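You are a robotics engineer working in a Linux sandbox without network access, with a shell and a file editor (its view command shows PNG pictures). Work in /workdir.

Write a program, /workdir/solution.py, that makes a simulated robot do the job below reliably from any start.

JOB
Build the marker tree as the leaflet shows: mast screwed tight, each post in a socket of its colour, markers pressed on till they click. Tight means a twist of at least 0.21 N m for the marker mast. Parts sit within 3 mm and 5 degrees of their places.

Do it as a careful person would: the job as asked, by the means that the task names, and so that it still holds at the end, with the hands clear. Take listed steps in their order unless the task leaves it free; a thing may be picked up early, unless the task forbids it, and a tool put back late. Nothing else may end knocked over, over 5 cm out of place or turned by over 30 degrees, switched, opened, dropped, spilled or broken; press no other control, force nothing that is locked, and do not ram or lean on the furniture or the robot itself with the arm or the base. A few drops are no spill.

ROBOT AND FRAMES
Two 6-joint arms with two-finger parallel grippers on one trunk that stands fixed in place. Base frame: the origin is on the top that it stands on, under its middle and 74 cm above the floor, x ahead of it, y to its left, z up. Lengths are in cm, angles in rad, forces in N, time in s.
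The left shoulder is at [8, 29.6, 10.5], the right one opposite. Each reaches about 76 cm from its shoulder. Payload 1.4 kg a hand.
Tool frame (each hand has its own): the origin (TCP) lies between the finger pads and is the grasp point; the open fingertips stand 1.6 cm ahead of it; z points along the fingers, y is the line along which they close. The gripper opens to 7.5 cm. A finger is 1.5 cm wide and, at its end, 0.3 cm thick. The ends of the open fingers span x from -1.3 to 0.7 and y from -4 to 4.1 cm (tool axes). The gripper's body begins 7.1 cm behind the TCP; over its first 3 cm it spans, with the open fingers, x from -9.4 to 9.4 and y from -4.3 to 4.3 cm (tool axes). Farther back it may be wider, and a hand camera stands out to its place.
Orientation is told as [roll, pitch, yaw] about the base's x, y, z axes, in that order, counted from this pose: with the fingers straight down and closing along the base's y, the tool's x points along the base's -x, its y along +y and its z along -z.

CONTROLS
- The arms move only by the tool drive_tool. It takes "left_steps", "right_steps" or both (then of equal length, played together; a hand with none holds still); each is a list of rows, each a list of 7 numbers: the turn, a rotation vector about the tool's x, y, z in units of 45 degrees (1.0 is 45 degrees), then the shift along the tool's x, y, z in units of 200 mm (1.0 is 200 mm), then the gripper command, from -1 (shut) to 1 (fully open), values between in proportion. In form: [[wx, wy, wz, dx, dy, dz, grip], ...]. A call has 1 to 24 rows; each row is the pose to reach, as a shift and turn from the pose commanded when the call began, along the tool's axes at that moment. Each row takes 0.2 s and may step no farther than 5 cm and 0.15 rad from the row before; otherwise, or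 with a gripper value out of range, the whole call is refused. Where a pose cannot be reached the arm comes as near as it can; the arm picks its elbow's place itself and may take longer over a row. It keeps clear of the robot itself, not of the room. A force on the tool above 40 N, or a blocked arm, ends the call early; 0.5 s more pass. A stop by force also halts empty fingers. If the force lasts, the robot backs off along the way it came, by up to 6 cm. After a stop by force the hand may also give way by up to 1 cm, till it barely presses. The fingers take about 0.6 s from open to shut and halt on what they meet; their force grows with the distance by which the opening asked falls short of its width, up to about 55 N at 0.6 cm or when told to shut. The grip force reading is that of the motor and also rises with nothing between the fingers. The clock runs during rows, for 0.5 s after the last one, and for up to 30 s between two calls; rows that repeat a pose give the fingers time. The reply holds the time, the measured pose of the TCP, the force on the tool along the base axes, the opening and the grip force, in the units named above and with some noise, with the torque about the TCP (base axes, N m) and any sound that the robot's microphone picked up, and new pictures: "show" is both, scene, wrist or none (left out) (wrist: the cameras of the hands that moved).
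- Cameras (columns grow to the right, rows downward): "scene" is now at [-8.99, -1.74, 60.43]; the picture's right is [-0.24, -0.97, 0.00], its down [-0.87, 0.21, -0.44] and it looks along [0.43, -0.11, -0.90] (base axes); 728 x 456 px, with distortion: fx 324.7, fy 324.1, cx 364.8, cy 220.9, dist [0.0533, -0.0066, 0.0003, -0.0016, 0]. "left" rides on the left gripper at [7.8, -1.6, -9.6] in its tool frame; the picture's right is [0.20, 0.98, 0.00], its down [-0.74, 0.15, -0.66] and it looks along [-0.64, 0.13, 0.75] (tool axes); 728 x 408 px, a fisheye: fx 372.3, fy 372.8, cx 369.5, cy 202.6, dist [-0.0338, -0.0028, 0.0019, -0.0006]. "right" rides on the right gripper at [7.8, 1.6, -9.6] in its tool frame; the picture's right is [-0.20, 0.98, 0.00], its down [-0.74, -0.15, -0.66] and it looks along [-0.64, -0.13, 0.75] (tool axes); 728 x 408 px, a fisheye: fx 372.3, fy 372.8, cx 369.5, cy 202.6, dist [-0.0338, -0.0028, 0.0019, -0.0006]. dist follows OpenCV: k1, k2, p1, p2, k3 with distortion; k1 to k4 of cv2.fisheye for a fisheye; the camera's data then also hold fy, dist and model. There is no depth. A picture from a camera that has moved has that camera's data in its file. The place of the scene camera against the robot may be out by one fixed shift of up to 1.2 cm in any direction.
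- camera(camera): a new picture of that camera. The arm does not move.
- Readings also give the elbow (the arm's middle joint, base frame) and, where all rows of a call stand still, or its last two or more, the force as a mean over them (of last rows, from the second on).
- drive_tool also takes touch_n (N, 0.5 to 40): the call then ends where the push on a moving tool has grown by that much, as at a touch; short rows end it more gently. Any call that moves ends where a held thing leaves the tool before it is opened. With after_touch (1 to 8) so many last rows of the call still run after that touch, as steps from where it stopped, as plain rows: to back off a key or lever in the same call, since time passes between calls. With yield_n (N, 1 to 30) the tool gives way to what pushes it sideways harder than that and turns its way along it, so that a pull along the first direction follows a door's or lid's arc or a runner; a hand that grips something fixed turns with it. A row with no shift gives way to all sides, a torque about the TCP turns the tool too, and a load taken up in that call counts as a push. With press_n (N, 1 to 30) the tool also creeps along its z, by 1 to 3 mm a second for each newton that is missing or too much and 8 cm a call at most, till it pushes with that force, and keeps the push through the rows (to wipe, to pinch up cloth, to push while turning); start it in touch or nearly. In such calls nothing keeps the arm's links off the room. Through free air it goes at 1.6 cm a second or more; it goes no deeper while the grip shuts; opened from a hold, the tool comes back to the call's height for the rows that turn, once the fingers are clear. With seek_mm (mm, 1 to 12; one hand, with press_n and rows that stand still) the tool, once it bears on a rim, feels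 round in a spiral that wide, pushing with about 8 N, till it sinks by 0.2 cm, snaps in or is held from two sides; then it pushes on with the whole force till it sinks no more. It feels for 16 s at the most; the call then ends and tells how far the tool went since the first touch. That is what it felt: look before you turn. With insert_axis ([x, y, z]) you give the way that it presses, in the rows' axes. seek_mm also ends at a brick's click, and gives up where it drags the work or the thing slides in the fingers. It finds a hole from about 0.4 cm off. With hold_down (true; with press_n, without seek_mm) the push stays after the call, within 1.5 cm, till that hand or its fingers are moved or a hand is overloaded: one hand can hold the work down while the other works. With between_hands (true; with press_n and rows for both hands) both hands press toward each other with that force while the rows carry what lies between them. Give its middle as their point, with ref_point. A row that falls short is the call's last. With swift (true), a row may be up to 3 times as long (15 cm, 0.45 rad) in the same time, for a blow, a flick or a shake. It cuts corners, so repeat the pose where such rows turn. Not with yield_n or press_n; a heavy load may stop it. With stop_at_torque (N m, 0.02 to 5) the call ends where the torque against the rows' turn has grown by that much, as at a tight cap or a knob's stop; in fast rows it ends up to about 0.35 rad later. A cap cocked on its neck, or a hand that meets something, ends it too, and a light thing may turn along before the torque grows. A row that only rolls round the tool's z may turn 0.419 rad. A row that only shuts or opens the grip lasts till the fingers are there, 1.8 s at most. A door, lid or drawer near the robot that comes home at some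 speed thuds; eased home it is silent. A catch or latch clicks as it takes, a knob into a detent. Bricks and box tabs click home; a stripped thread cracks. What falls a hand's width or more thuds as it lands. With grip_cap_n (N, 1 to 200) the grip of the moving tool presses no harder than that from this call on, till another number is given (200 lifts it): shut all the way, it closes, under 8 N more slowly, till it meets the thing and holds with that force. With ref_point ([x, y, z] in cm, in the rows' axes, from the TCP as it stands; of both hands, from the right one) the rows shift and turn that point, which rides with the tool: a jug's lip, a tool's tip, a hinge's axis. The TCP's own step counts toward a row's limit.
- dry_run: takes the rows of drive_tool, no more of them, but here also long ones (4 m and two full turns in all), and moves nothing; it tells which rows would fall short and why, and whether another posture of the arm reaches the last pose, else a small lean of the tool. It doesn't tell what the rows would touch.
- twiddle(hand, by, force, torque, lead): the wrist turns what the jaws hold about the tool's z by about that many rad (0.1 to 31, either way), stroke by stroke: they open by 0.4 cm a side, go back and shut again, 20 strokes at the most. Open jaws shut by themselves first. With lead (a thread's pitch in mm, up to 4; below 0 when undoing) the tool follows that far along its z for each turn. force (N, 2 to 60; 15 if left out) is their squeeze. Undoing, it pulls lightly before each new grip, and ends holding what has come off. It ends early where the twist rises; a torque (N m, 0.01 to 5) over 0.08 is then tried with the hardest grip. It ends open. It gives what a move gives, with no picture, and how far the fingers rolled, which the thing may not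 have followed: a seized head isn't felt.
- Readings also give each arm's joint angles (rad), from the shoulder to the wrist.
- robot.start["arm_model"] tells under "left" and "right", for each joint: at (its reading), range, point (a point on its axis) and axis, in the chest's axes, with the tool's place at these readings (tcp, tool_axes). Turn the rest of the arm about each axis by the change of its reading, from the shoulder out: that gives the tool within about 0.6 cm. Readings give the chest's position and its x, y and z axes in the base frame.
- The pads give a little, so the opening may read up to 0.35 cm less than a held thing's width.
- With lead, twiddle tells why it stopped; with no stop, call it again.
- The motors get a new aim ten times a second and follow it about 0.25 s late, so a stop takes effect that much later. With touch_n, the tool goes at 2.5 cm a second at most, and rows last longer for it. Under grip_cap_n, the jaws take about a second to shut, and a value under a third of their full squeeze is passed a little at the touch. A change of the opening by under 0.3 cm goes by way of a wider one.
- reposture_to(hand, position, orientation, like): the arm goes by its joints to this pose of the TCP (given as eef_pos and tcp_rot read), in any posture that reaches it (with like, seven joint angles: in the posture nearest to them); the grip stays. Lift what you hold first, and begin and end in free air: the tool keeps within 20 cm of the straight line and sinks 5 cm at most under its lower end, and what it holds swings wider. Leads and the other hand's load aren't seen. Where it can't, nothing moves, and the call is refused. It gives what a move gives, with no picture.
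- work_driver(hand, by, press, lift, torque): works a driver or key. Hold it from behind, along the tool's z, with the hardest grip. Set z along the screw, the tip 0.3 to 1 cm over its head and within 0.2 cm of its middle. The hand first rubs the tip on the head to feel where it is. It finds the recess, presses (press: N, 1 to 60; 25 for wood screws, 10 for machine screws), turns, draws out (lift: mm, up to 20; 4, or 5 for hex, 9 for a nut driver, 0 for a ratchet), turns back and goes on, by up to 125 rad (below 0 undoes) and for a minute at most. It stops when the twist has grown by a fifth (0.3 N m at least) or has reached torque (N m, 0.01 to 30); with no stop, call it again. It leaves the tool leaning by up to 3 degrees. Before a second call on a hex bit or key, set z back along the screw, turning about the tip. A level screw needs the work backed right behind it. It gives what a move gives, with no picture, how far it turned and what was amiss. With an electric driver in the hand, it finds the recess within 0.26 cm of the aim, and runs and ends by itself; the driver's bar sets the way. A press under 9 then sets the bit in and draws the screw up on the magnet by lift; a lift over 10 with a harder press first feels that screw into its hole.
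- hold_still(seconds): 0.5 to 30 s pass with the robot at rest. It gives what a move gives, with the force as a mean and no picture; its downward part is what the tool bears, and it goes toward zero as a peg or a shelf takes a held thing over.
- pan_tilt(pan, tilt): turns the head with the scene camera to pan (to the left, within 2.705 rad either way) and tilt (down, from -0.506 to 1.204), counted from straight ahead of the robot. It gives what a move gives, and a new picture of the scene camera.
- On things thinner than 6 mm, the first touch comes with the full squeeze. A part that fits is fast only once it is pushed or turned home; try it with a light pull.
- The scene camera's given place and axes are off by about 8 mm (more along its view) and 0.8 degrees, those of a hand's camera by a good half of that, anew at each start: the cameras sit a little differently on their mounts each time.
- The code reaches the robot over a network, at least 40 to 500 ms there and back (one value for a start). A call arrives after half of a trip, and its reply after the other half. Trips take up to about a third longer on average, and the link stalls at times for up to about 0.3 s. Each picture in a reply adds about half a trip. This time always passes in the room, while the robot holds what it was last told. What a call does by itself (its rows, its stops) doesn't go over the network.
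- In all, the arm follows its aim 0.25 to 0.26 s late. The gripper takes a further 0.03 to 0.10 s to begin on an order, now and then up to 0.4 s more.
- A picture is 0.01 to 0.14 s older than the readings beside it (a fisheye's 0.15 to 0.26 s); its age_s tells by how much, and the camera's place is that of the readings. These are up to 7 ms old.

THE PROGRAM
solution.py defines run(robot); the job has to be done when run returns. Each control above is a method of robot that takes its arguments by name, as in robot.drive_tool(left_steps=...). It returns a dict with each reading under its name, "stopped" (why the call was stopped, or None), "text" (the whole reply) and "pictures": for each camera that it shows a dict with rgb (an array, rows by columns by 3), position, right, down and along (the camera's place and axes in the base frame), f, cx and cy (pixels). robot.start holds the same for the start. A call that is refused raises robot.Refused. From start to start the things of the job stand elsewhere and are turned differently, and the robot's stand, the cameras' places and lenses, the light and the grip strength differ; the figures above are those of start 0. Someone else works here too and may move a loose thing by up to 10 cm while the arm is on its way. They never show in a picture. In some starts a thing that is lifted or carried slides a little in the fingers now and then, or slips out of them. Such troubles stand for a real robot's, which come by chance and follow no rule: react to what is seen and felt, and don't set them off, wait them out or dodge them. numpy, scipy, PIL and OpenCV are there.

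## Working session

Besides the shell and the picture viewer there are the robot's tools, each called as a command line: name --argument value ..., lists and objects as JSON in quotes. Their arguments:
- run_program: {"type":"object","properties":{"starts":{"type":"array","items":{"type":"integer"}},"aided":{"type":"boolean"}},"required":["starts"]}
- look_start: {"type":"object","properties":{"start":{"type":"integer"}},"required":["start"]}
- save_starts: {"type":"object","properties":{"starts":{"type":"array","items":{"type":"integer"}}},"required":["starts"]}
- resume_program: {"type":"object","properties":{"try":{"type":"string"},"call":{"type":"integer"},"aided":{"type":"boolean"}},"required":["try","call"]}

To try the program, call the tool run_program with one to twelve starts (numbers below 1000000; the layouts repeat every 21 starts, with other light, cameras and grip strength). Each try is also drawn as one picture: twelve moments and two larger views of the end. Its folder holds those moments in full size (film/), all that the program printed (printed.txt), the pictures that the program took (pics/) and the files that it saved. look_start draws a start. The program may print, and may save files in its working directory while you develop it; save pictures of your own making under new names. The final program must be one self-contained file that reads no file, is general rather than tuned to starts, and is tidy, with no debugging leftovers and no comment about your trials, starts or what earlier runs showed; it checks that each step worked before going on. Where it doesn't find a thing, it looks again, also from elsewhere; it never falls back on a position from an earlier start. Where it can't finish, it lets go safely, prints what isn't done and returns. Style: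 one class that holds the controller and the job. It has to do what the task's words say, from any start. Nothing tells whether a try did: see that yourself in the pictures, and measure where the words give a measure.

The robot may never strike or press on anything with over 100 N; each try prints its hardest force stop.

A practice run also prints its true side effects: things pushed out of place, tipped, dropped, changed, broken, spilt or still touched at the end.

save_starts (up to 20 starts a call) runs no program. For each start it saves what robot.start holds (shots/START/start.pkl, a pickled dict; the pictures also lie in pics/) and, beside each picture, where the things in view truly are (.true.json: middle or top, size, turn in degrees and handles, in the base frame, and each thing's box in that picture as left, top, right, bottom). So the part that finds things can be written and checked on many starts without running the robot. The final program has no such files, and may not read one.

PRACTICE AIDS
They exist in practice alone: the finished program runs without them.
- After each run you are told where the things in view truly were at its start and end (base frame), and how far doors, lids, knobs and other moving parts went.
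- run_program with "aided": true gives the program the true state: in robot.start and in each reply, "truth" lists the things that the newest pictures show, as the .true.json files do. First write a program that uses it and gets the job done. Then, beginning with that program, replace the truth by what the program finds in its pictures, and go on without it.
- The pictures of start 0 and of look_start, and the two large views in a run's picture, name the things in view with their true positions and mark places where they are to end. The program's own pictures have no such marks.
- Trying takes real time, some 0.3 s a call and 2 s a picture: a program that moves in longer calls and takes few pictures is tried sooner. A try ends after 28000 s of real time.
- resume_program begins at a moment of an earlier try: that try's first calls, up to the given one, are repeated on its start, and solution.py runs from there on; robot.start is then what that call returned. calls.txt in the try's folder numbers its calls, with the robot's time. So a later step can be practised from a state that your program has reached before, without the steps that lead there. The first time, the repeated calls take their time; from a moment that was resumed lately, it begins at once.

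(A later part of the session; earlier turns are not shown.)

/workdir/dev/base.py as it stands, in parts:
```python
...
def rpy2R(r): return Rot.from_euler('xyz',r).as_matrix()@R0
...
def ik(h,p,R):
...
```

run_program --starts '[1,22]' --aided true

```text
start 1: the program ran to its end; ended at 400 s after 143 calls; force stops 0; side effects: none; picture: runs/005_start1/film.png
truly, at the start (base frame, cm): marker spider middle [32.4, 13.1, 1.0], turned 9.0 degrees; clamp collar middle [17.9, 8.2, 0.5], turned -151.0 degrees; red post middle [29.0, -20.7, 3.5], turned -90.0 degrees; blue post middle [29.0, -40.3, 5.6], turned -90.0 degrees; yellow post middle [29.0, -30.5, 4.5], turned -90.0 degrees; red post middle [29.0, -35.4, 3.5], turned -90.0 degrees; blue post middle [29.0, -25.6, 5.6], turned -90.0 degrees; yellow post middle [29.0, -45.2, 4.5], turned -90.0 degrees; marker mast middle [36.5, -10.3, 5.4], turned 9.0 degrees; small marker middle [20.3, -16.5, 1.0], turned 153.0 degrees; small marker middle [36.3, -30.9, 1.0], turned -54.0 degrees; small marker middle [33.6, -26.5, 1.0], turned -51.0 degrees; small marker middle [39.5, -37.3, 1.0], turned 15.0 degrees; small marker middle [24.3, -14.1, 1.0], turned 96.0 degrees; small marker middle [16.9, -32.5, 1.0], turned -55.0 degrees; large marker middle [48.9, 22.8, 1.5], turned 44.0 degrees
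truly, at the end (base frame, cm): marker spider middle [32.4, 13.1, 1.0], turned 9.0 degrees; clamp collar middle [17.9, 8.2, 0.5], turned -151.0 degrees; red post middle [29.0, -20.7, 3.5], turned -90.0 degrees; blue post middle [29.0, -40.3, 5.6], turned -90.0 degrees; yellow post middle [29.0, -30.5, 4.5], turned -90.0 degrees; red post middle [29.0, -35.4, 3.5], turned -90.0 degrees; blue post middle [29.0, -25.6, 5.6], turned -90.0 degrees; yellow post middle [29.0, -45.2, 4.5], turned -90.0 degrees; marker mast middle [36.5, -10.3, 5.4], turned 9.0 degrees; small marker middle [20.3, -16.5, 1.0], turned 153.0 degrees; small marker middle [36.3, -30.9, 1.0], turned -54.0 degrees; small marker middle [33.6, -26.5, 1.0], turned -51.0 degrees; small marker middle [39.5, -37.3, 1.0], turned 15.0 degrees; small marker middle [24.3, -14.1, 1.0], turned 96.0 degrees; small marker middle [16.9, -32.5, 1.0], turned -55.0 degrees; large marker middle [48.9, 22.8, 1.5], turned 44.0 degrees
 1.3 right cmd [ 33. -29.  17.] err [0.09 0.   0.08] rot [ 0.  -0.1  0.4] F [2.7, -1.5, 2.3] w 7.5 
 2.7 left cmd [33. 29. 17.] err [-0.19  0.02  0.01] rot [-0.1  0.3 -0.3] F [2.1, 1.1, 2.0] w 7.49

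start 22: the program ran to its end; ended at 396 s after 143 calls; force stops 0; side effects: none; picture: runs/005_start22/film.png
truly, at the start (base frame, cm): marker spider middle [32.4, 13.1, 1.0], turned 9.0 degrees; clamp collar middle [17.9, 8.2, 0.5], turned -151.0 degrees; red post middle [29.0, -20.7, 3.5], turned -90.0 degrees; blue post middle [29.0, -40.3, 5.6], turned -90.0 degrees; yellow post middle [29.0, -30.5, 4.5], turned -90.0 degrees; red post middle [29.0, -35.4, 3.5], turned -90.0 degrees; blue post middle [29.0, -25.6, 5.6], turned -90.0 degrees; yellow post middle [29.0, -45.2, 4.5], turned -90.0 degrees; marker mast middle [36.5, -10.3, 5.4], turned 9.0 degrees; small marker middle [20.3, -16.5, 1.0], turned 153.0 degrees; small marker middle [36.3, -30.9, 1.0], turned -54.0 degrees; small marker middle [33.6, -26.5, 1.0], turned -51.0 degrees; small marker middle [39.5, -37.3, 1.0], turned 15.0 degrees; small marker middle [24.3, -14.1, 1.0], turned 96.0 degrees; small marker middle [16.9, -32.5, 1.0], turned -55.0 degrees; large marker middle [48.9, 22.8, 1.5], turned 44.0 degrees
truly, at the end (base frame, cm): marker spider middle [32.4, 13.1, 1.0], turned 9.0 degrees; clamp collar middle [17.9, 8.2, 0.5], turned -151.0 degrees; red post middle [29.0, -20.7, 3.5], turned -90.0 degrees; blue post middle [29.0, -40.3, 5.6], turned -90.0 degrees; yellow post middle [29.0, -30.5, 4.5], turned -90.0 degrees; red post middle [29.0, -35.4, 3.5], turned -90.0 degrees; blue post middle [29.0, -25.6, 5.6], turned -90.0 degrees; yellow post middle [29.0, -45.2, 4.5], turned -90.0 degrees; marker mast middle [36.5, -10.3, 5.4], turned 9.0 degrees; small marker middle [20.3, -16.5, 1.0], turned 153.0 degrees; small marker middle [36.3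, -30.9, 1.0], turned -54.0 degrees; small marker middle [33.6, -26.5, 1.0], turned -51.0 degrees; small marker middle [39.5, -37.3, 1.0], turned 15.0 degrees; small marker middle [24.3, -14.1, 1.0], turned 96.0 degrees; small marker middle [16.9, -32.5, 1.0], turned -55.0 degrees; large marker middle [48.9, 22.8, 1.5], turned 44.0 degrees
 1.2 right cmd [ 33. -29.  17.] err [0.08 0.01 0.12] rot [0.2 0.1 0.2] F [4.7, -0.8, 2.5] w 7.5 
 2.6 left cmd [33. 29. 17.] err [-0.1   0.07  0.09] rot [-0.1  0.2 -0.1] F [1.0, 0.1, 1.5] w 7.5
```

```bash
ls /workdir/runs
```

```text
003_start1
004_start1
005_start1
005_start22
```

```bash
cd /workdir; ls -l --time-style=full-iso runs/005_start1 runs/005_start22 | cut -c25-; python3 - <<'E'
import sys,pickle; sys.path.insert(0,'/workdir/dev')
from base import *
for r in ('005_start1','005_start22'):
  st,log=pickle.load(open(f'/workdir/runs/{r}/log.pkl','rb'))
  h='right'; q0=ik(h,*log[0][3][h]); print(r)
  for i,(n,k,o,c) in enumerate(log[:44]):
    if r=='005_start22' and i%3: continue
    q=ik(h,o[h+'_eef_pos'],rpy2R(o[h+'_tcp_rot'])); qc=ik(h,*c[h])
    print(n[:4],f'{(qc-q0)[0]*1000:4.0f}',((q-q0)*1000).round(0),((q-qc)*1000).round(0),o[h+'_force'])
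  for h in ('right','left'):
    E=[];D=[];prev=None
    for n,k,o,c in log[44:]:
      if n=='drive_tool' and h+'_steps' in k:
        q=ik(h,o[h+'_eef_pos'],rpy2R(o[h+'_tcp_rot'])); qc=ik(h,*c[h])
        if prev is not None and 'show' in k: E.append(q-qc); D.append(qc-prev)
        prev=qc
    E=np.array(E)*1000;D=np.array(D)
    for j in range(6): print(h,j,'up %.1f %.1f down %.1f %.1f'%(E[D[:,j]>0.03,j].mean(),E[D[:,j]>0.03,j].std(),E[D[:,j]<-0.03,j].mean(),E[D[:,j]<-0.03,j].std()))
E
```

```text
     3116 1970-01-01 00:00:00.000000000 +0000 calls.txt
     4096 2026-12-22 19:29:14.322150864 +0000 film
  1412762 1970-01-01 00:00:00.000000000 +0000 film.png
 84743062 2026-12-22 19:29:00.578150285 +0000 log.pkl
    12288 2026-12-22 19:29:00.481384282 +0000 pics
      199 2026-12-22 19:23:36.042901865 +0000 printed.txt
     6074 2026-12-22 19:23:33.747660874 +0000 solution.py



     3115 1970-01-01 00:00:00.000000000 +0000 calls.txt
     4096 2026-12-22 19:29:12.810150801 +0000 film
  1423259 1970-01-01 00:00:00.000000000 +0000 film.png
 84742908 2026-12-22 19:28:59.082150221 +0000 log.pkl
    12288 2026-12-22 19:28:58.692782742 +0000 pics
      195 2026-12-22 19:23:37.806627557 +0000 printed.txt
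     6074 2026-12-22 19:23:35.574660600 +0000 solution.py
005_start1
repo    0 [-0.  2. -5.  1. -2. -7.] [-0.  2. -5.  1. -2. -7.] [2.7, -1.5, 2.3]
repo    0 [-0.  3. -2.  1. -3. -2.] [-0.  3. -2.  1. -3. -2.] [1.6, -0.1, 0.6]
driv    4 [-1.  3. -2.  1. -2. -1.] [-5. -1.  2. -3. -6. -5.] [0.0, -0.7, -1.4]
driv    8 [ 3.  2. -2.  2.  2. -2.] [ -5.  -6.   6.  -6.  -6. -10.] [-0.7, -0.4, -0.5]
driv   12 [ 12.  10. -11.  10.  10.  11.] [-0. -2.  1. -2. -2. -1.] [-0.4, -0.3, -2.2]
driv   16 [ 14.  11. -12.  10.  10.  13.] [-2. -5.  4. -6. -6. -3.] [0.7, 0.4, 0.0]
driv   20 [ 15.  16. -15.  16.  10.  11.] [ -5.  -4.   5.  -4. -10.  -9.] [-0.9, -1.1, -0.8]
driv   24 [ 20.  22. -21.  22.  18.  22.] [-4. -2.  3. -2. -6. -2.] [-5.1, -1.5, -4.1]
driv   28 [ 22.  24. -25.  25.  20.  22.] [-6. -4.  3. -3. -8. -6.] [-1.0, -0.3, -0.4]
driv   32 [ 29.  33. -35.  35.  26.  25.] [-3.  1. -3.  3. -6. -7.] [-1.8, -1.7, -0.3]
driv   28 [ 28.  33. -35.  35.  23.  23.] [-0.  5. -7.  7. -5. -5.] [-1.5, -0.9, -0.7]
driv   24 [ 25.  27. -29.  29.  23.  21.] [ 1.  3. -5.  5. -1. -3.] [1.7, 0.1, 1.8]
driv   20 [ 22.  22. -22.  23.  22.  21.] [ 2.  2. -2.  3.  2.  1.] [4.9, 1.6, 3.0]
driv   16 [ 13.  21. -20.  18.  15.  16.] [-3.  5. -4.  2. -1. -0.] [1.1, 0.9, 1.1]
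driv   12 [ 14.  22. -18.  19.  17.  17.] [ 2. 10. -6.  7.  5.  5.] [0.8, -0.7, 1.0]
driv    8 [ 14.  22. -18.  19.  17.  17.] [  6.  14. -10.  11.   9.   9.] [0.7, 0.9, 0.5]
driv    4 [ 5.  9. -5.  5. 10.  7.] [ 1.  5. -1.  1.  6.  3.] [0.5, -0.3, 1.1]
driv    0 [ 5.  7. -4.  4. 10.  6.] [ 5.  7. -4.  4. 10.  6.] [0.4, 0.1, 1.1]
driv   -4 [-3.  3. -2.  3.  4.  2.] [ 1.  7. -6.  7.  8.  6.] [0.7, -0.1, 0.1]
driv   -8 [-3. -5.  5. -3. -1. -3.] [ 5.  3. -3.  5.  7.  5.] [0.5, 0.7, 1.2]
driv  -12 [-11. -10.  10.  -9.  -4.  -6.] [ 1.  2. -2.  3.  8.  6.] [0.8, 0.2, 0.3]
driv  -16 [-14. -14.  14. -13. -11. -16.] [ 2.  2. -2.  3.  5.  0.] [2.2, 1.1, 1.6]
driv  -20 [-15. -15.  16. -13.  -9. -17.] [ 5.  5. -4.  7. 11.  3.] [1.5, 0.9, 0.3]
driv  -24 [-22. -18.  18. -19. -20. -23.] [ 2.  6. -6.  5.  4.  1.] [6.2, 1.7, 4.2]
driv  -28 [-24. -23.  26. -25. -23. -22.] [ 4.  5. -2.  3.  5.  6.] [1.6, 1.1, 2.0]
driv  -32 [-28. -23.  25. -23. -22. -25.] [ 4.  9. -7.  9. 10.  7.] [1.2, 0.6, 0.5]
driv  -28 [-28. -23.  25. -23. -22. -25.] [ 0.  5. -3.  5.  6.  3.] [1.6, 0.0, 1.4]
driv  -24 [-27. -23.  27. -25. -23. -26.] [-3.  1.  3. -1.  1. -2.] [1.5, 0.3, 0.5]
driv  -20 [-23. -23.  27. -26. -22. -22.] [-3. -3.  7. -6. -2. -2.] [-0.2, -0.5, -1.5]
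driv  -16 [-23. -23.  27. -26. -22. -22.] [ -7.  -7.  11. -10.  -6.  -6.] [-0.9, -0.6, -0.5]
driv  -12 [-15. -16.  18. -17. -17. -19.] [-3. -4.  6. -5. -5. -7.] [-0.5, -0.1, -1.3]
driv   -8 [-15. -16.  18. -17. -17. -19.] [ -7.  -8.  10.  -9.  -9. -11.] [0.1, -1.5, 0.1]
driv   -4 [ -8.  -9.  13. -11.  -8.  -6.] [-4. -5.  9. -7. -4. -2.] [-1.4, -0.3, -0.4]
driv    0 [-5. -2.  3. -2. -5. -3.] [-5. -2.  3. -2. -5. -3.] [-2.1, 0.4, -1.4]
driv    4 [-3. -3.  4. -3. -4. -4.] [-7. -7.  8. -7. -8. -8.] [-1.1, 1.0, -1.5]
driv    8 [ 6.  4. -2.  3.  2.  2.] [-2. -4.  6. -5. -6. -6.] [-2.0, -0.4, -1.7]
driv   40 [ 39.  37. -36.  36.  37.  37.] [-1. -3.  4. -4. -3. -3.] [1.9, -0.7, 1.1]
driv    0 [ 2.  7. -4.  1.  4. -3.] [ 2.  7. -4.  1.  4. -3.] [5.1, -0.7, 4.3]
driv   40 [ 33.  36. -38.  37.  32.  30.] [ -7.  -4.   2.  -3.  -8. -10.] [0.0, -0.7, 1.1]
driv   20 [ 20.  30. -31.  28.  22.  18.] [ -0.  10. -11.   8.   2.  -2.] [1.1, 1.0, 0.0]
driv  -20 [-19. -16.  15. -13. -15. -20.] [ 1.  4. -5.  7.  5. -0.] [4.1, 1.0, 3.1]
driv    0 [-5. -8.  8. -5. -6. -8.] [-5. -8.  8. -5. -6. -8.] [-1.9, -1.2, -1.4]
driv    0 [-5. -9.  9. -5. -5. -7.] [-5. -9.  9. -5. -5. -7.] [-1.2, -0.1, -1.2]
hold    0 [-4. -8.  7. -5. -5. -9.] [-4. -8.  7. -5. -5. -9.] [-0.4, -0.4, -1.3]
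right 0 up -2.0 5.3 down 4.3 5.6
right 1 up -3.4 3.9 down 2.6 4.2
right 2 up -2.6 4.2 down 6.2 5.9
right 3 up -7.0 6.9 down 3.3 3.9
right 4 up -4.6 2.3 down 5.9 2.7
right 5 up -3.9 6.6 down 4.6 5.0
left 0 up -2.4 4.2 down 2.2 4.8
left 1 up -3.4 4.9 down 3.5 3.8
left 2 up -3.8 6.2 down 2.5 7.9
left 3 up -3.6 5.7 down 2.9 3.9
left 4 up -4.0 2.7 down 3.9 3.0
left 5 up -4.7 3.8 down 5.2 5.2
005_start22
repo    0 [ -2.   5. -10.   6.  -4.  -4.] [ -2.   5. -10.   6.  -4.  -4.] [4.7, -0.8, 2.5]
driv    8 [ 5.  7. -8.  7.  3.  5.] [-3. -1.  0. -1. -5. -3.] [1.5, -0.6, 1.1]
driv   20 [ 13.  13. -13.  14.  10.  14.] [ -7.  -7.   7.  -6. -10.  -6.] [-1.4, -0.1, -0.3]
driv   32 [ 32.  30. -29.  29.  30.  31.] [-0. -2.  3. -3. -2. -1.] [-2.9, -0.9, -3.4]
driv   20 [ 20.  25. -24.  24.  24.  24.] [ 0.  5. -4.  4.  4.  4.] [2.3, 0.1, 2.3]
driv    8 [ 14.  12. -13.  14.  21.  15.] [ 6.  4. -5.  6. 13.  7.] [1.5, -0.4, 0.8]
driv   -4 [-1.  0.  2.  1.  4. -1.] [ 3.  4. -2.  5.  8.  3.] [0.8, 0.2, 0.3]
driv  -16 [-14. -12.  13. -11.  -7. -11.] [ 2.  4. -3.  5.  9.  5.] [2.7, 1.0, 2.5]
driv  -28 [-24. -22.  25. -23. -23. -22.] [ 4.  6. -3.  5.  5.  6.] [1.2, 0.3, 0.7]
driv  -24 [-26. -27.  31. -29. -25. -23.] [-2. -3.  7. -5. -1.  1.] [-0.9, 0.2, -0.6]
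driv  -12 [-18. -19.  21. -19. -21. -20.] [-6. -7.  9. -7. -9. -8.] [0.2, -0.7, -0.6]
driv    0 [-1. -4.  4. -2. -6. -4.] [-1. -4.  4. -2. -6. -4.] [-1.5, -0.6, -1.9]
driv   40 [ 38.  38. -36.  36.  38.  39.] [-2. -2.  4. -4. -2. -1.] [-4.8, -1.6, -4.2]
driv   20 [ 21.  25. -25.  21.  21.  18.] [ 1.  5. -5.  1.  1. -2.] [0.8, 0.3, 2.0]
driv    0 [-2. -8.  8. -6. -1. -6.] [-2. -8.  8. -6. -1. -6.] [-0.6, -0.5, -0.1]
right 0 up -1.8 2.2 down 2.3 2.7
right 1 up -5.1 3.2 down 3.8 1.9
right 2 up -4.5 2.4 down 5.3 5.3
right 3 up -4.2 3.1 down 4.8 4.5
right 4 up -4.4 2.5 down 4.7 2.6
right 5 up -2.7 3.3 down 3.9 2.5
left 0 up -1.8 1.8 down 2.8 1.7
left 1 up -4.6 4.1 down 4.6 2.8
left 2 up -4.1 2.8 down 4.9 5.2
left 3 up -5.8 4.6 down 4.1 2.9
left 4 up -4.6 2.6 down 4.7 1.5
left 5 up -3.4 1.9 down 4.9 2.2
```

```bash
cd /workdir; cat > dev/vis0.py <<'E'
import sys,pickle,cv2; sys.path.insert(0,'/workdir/dev')
from base import *
class Cam:
    def __init__(s,pic):
        s.pic=pic; s.rgb=pic['rgb']; s.p=np.array(pic['position'],float)
        u,_,vt=np.linalg.svd(np.array([pic['right'],pic['down'],pic['along']]).T); s.R=u@vt
        s.f=np.array([pic['f'],pic['fy']]); s.c=np.array([pic['cx'],pic['cy']]); s.k=np.array(pic['dist']); s.fish=pic['model']=='fisheye'
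    def proj(s,X,p=None,R=None):
        X=(np.asarray(X,float)-(s.p if p is None else p))@(s.R if R is None else R); k=s.k
        if s.fish:
            r=np.hypot(X[...,0],X[...,1])+1e-12; t=np.arctan2(r,X[...,2]); t2=t*t
            return X[...,:2]*(t*(1+t2*(k[0]+t2*(k[1]+t2*(k[2]+t2*k[3]))))/r)[...,None]*s.f+s.c
        x,y=X[...,0]/X[...,2],X[...,1]/X[...,2]; r2=x*x+y*y; g=1+r2*(k[0]+r2*(k[1]+r2*k[4]))
        return np.stack([x*g+2*k[2]*x*y+k[3]*(r2+2*x*x),y*g+k[2]*(r2+2*y*y)+2*k[3]*x*y],-1)*s.f+s.c
    def ray(s,uv):
        uv=np.asarray(uv,float); a=uv.reshape(-1,1,2); K=np.array([[s.f[0],0,s.c[0]],[0,s.f[1],s.c[1]],[0,0,1]])
        n=(cv2.fisheye.undistortPoints(a,K,s.k) if s.fish else cv2.undistortPoints(a,K,s.k)).reshape(-1,2)
        d=np.c_[n,np.ones(len(n))]; d/=np.linalg.norm(d,axis=1)[:,None]
        return (d@s.R.T).reshape(uv.shape[:-1]+(3,))
    def onz(s,uv,z):
        d=s.ray(uv); return s.p+d*((z-s.p[2])/d[...,2])[...,None]
def load(r):
    st,log=pickle.load(open(f'/workdir/runs/{r}/log.pkl','rb')); out=[]
    for n,k,o,c in log:
        for name,pic in o.get('pictures',{}).items(): out.append((name,Cam(pic),o))
    return st,log,out
def sheet(ims,cols,name):
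    ims=list(ims)
    while len(ims)%cols: ims.append(np.zeros_like(ims[0]))
    cv2.imwrite(name,np.vstack([np.hstack(ims[i:i+cols]) for i in range(0,len(ims),cols)])[...,::-1])
E
python3 - <<'E'
import sys; sys.path.insert(0,'/workdir/dev')
from vis0 import *
st,log,P=load('005_start1'); ims=[]
for i in (0,3,7,12,50,61):
    n,c,o=P[i]; im=c.rgb.copy()
    for t in o['truth']:
        X=np.array(t['centre']); 
        if 'post' in t['name'] or 'mast' in t['name']: X[2]=t['foot_top_z'][1]
        u=c.proj(X); cv2.drawMarker(im,tuple(int(x) for x in u),(255,0,255),0,10)
    cv2.putText(im,str(i),(10,30),0,1,(255,255,0),2); ims.append(im)
sheet(ims,2,'/workdir/dev/a.png')
E
```

```text
(no output)
```

View /workdir/dev/a.png

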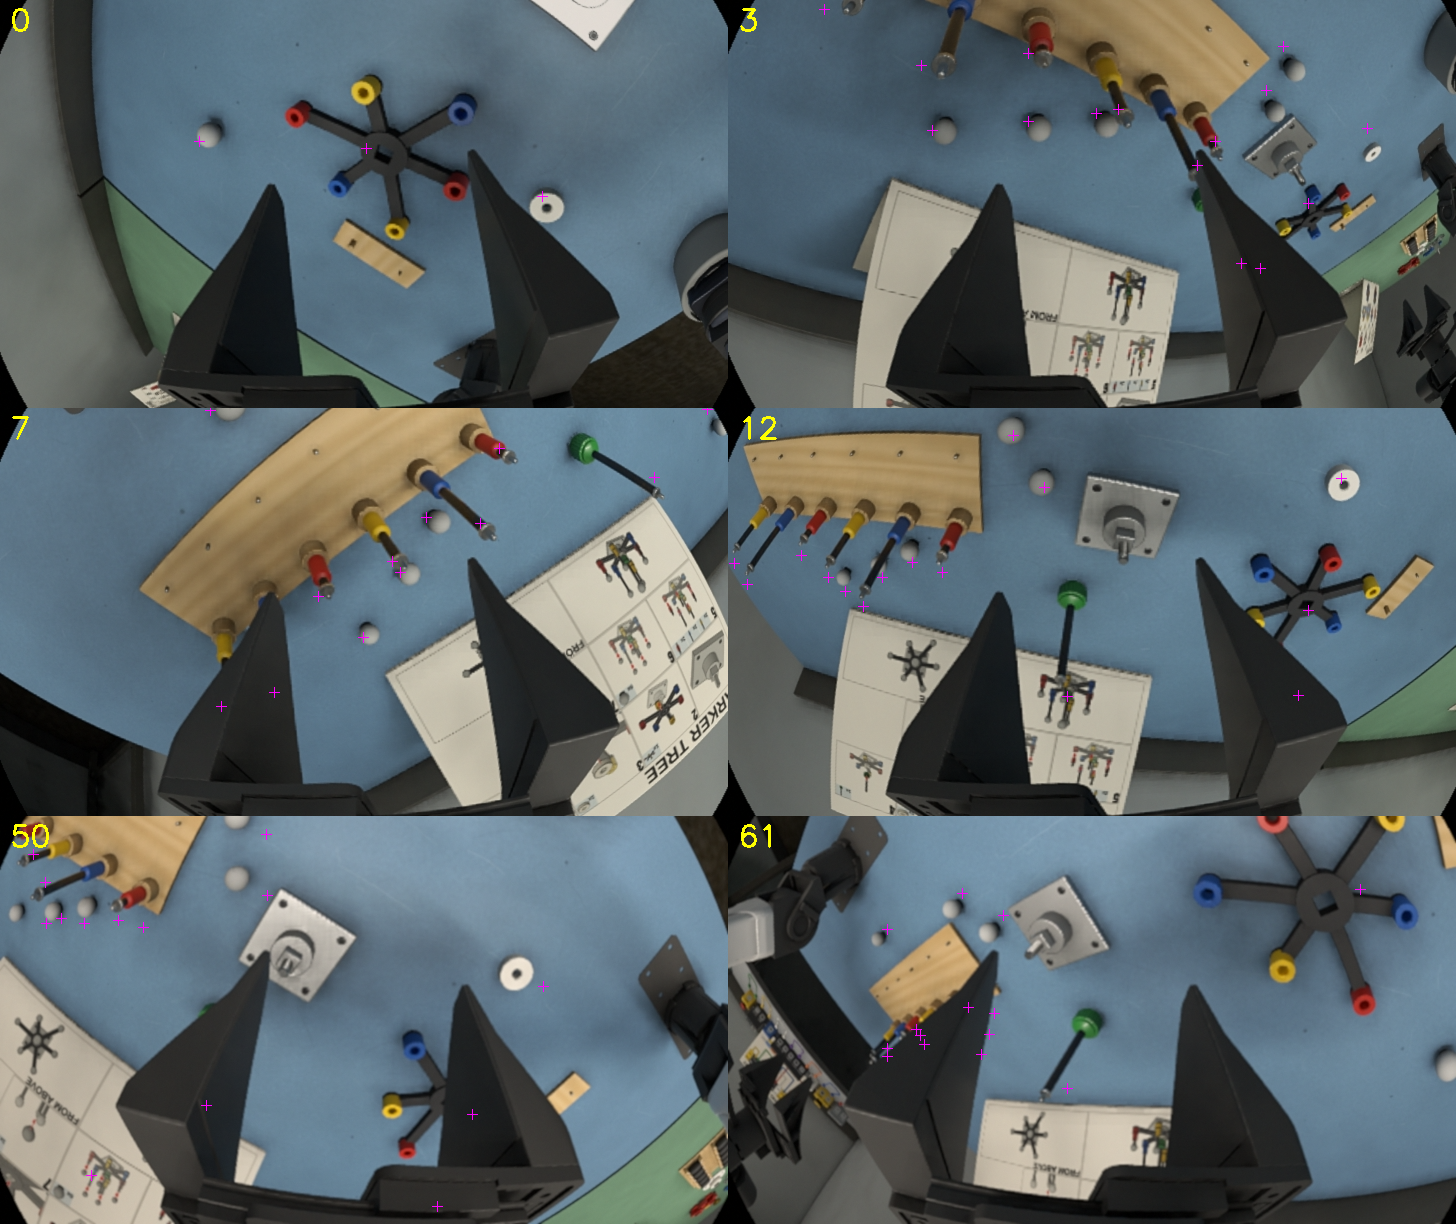

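```bash
cd /workdir; python3 - <<'E'
import sys; sys.path.insert(0,'/workdir/dev')
from vis0 import *
st,log,P=load('004_start1')
def crop(i,x,y,w,h,f): return cv2.resize(cv2.rotate(P[i][1].rgb[y:y+h,x:x+w].copy(),cv2.ROTATE_180),None,fx=f,fy=f,interpolation=cv2.INTER_CUBIC)
print([(i,p[0]) for i,p in enumerate(P)])
a=np.hstack([crop(5,60,0,400,210,3),crop(6,320,40,80,240,3)[:630]])
b=crop(7,160,40,480,240,3)
cv2.imwrite('dev/a.png',np.vstack([a,b])[...,::-1])
cv2.imwrite('dev/b.png',crop(11,240,20,440,370,3)[...,::-1])
E
```

```text
Traceback (most recent call last):
  File "<stdin>", line 3, in <module>
  File "/workdir/dev/vis0.py", line 24, in load
    for n,k,o,c in log:
        ^^^^^^^
ValueError: not enough values to unpack (expected 4, got 3)
```

View /workdir/dev/a.png

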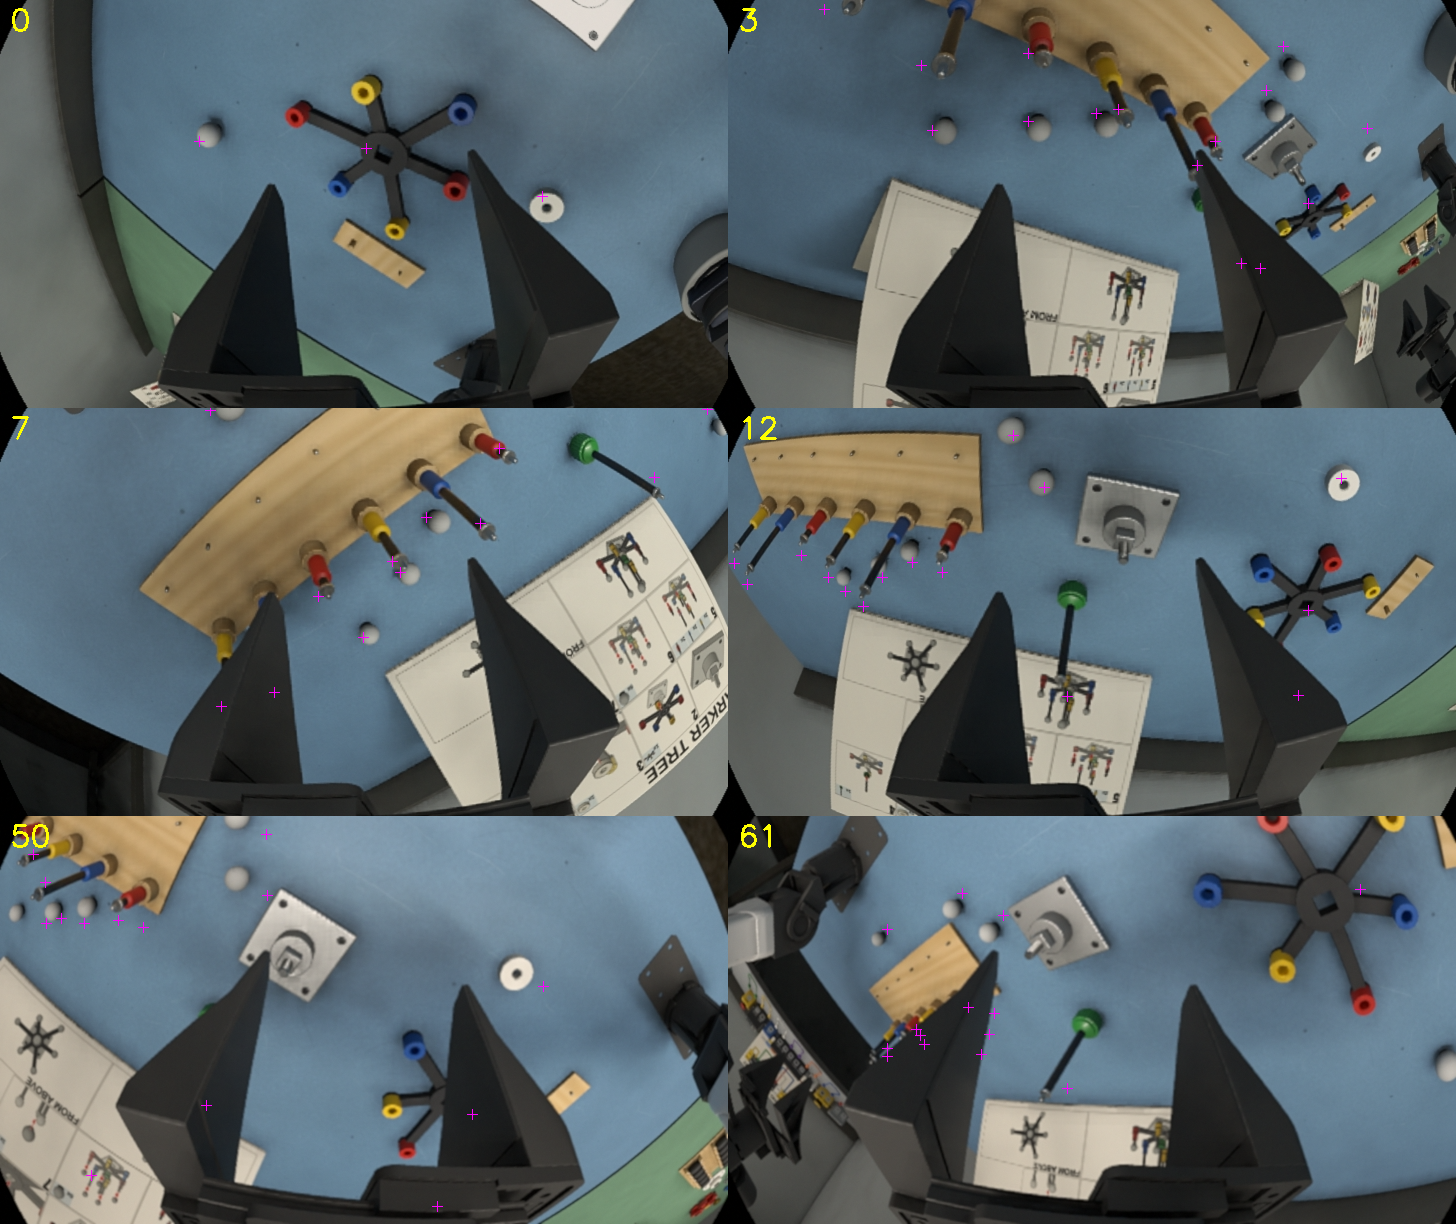

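View /workdir/dev/b.png

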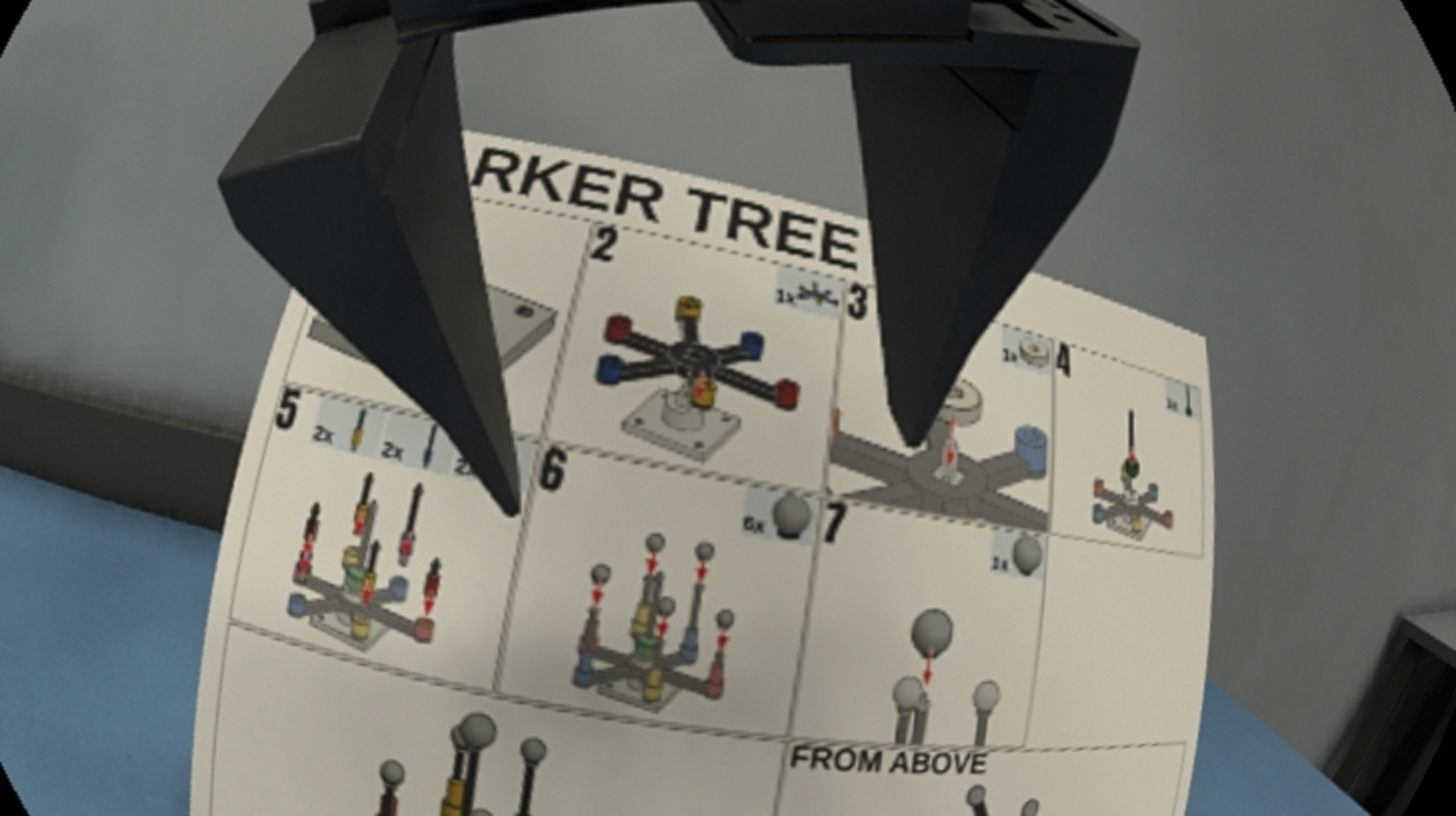

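```bash
cd /workdir; sed -i 's/for n,k,o,c in log:/for n,k,o,*c in log:/' dev/vis0.py; python3 - <<'E'
import sys; sys.path.insert(0,'/workdir/dev')
from vis0 import *
st,log,P=load('004_start1')
def crop(i,x,y,w,h,f): return cv2.resize(cv2.rotate(P[i][1].rgb[y:y+h,x:x+w].copy(),cv2.ROTATE_180),None,fx=f,fy=f,interpolation=cv2.INTER_CUBIC)
a=np.hstack([crop(5,60,0,400,240,3),crop(6,320,40,80,240,3)])
b=crop(7,160,40,480,240,3)
cv2.imwrite('dev/a.png',np.vstack([a,b])[...,::-1])
E
```

```text
(no output)
```

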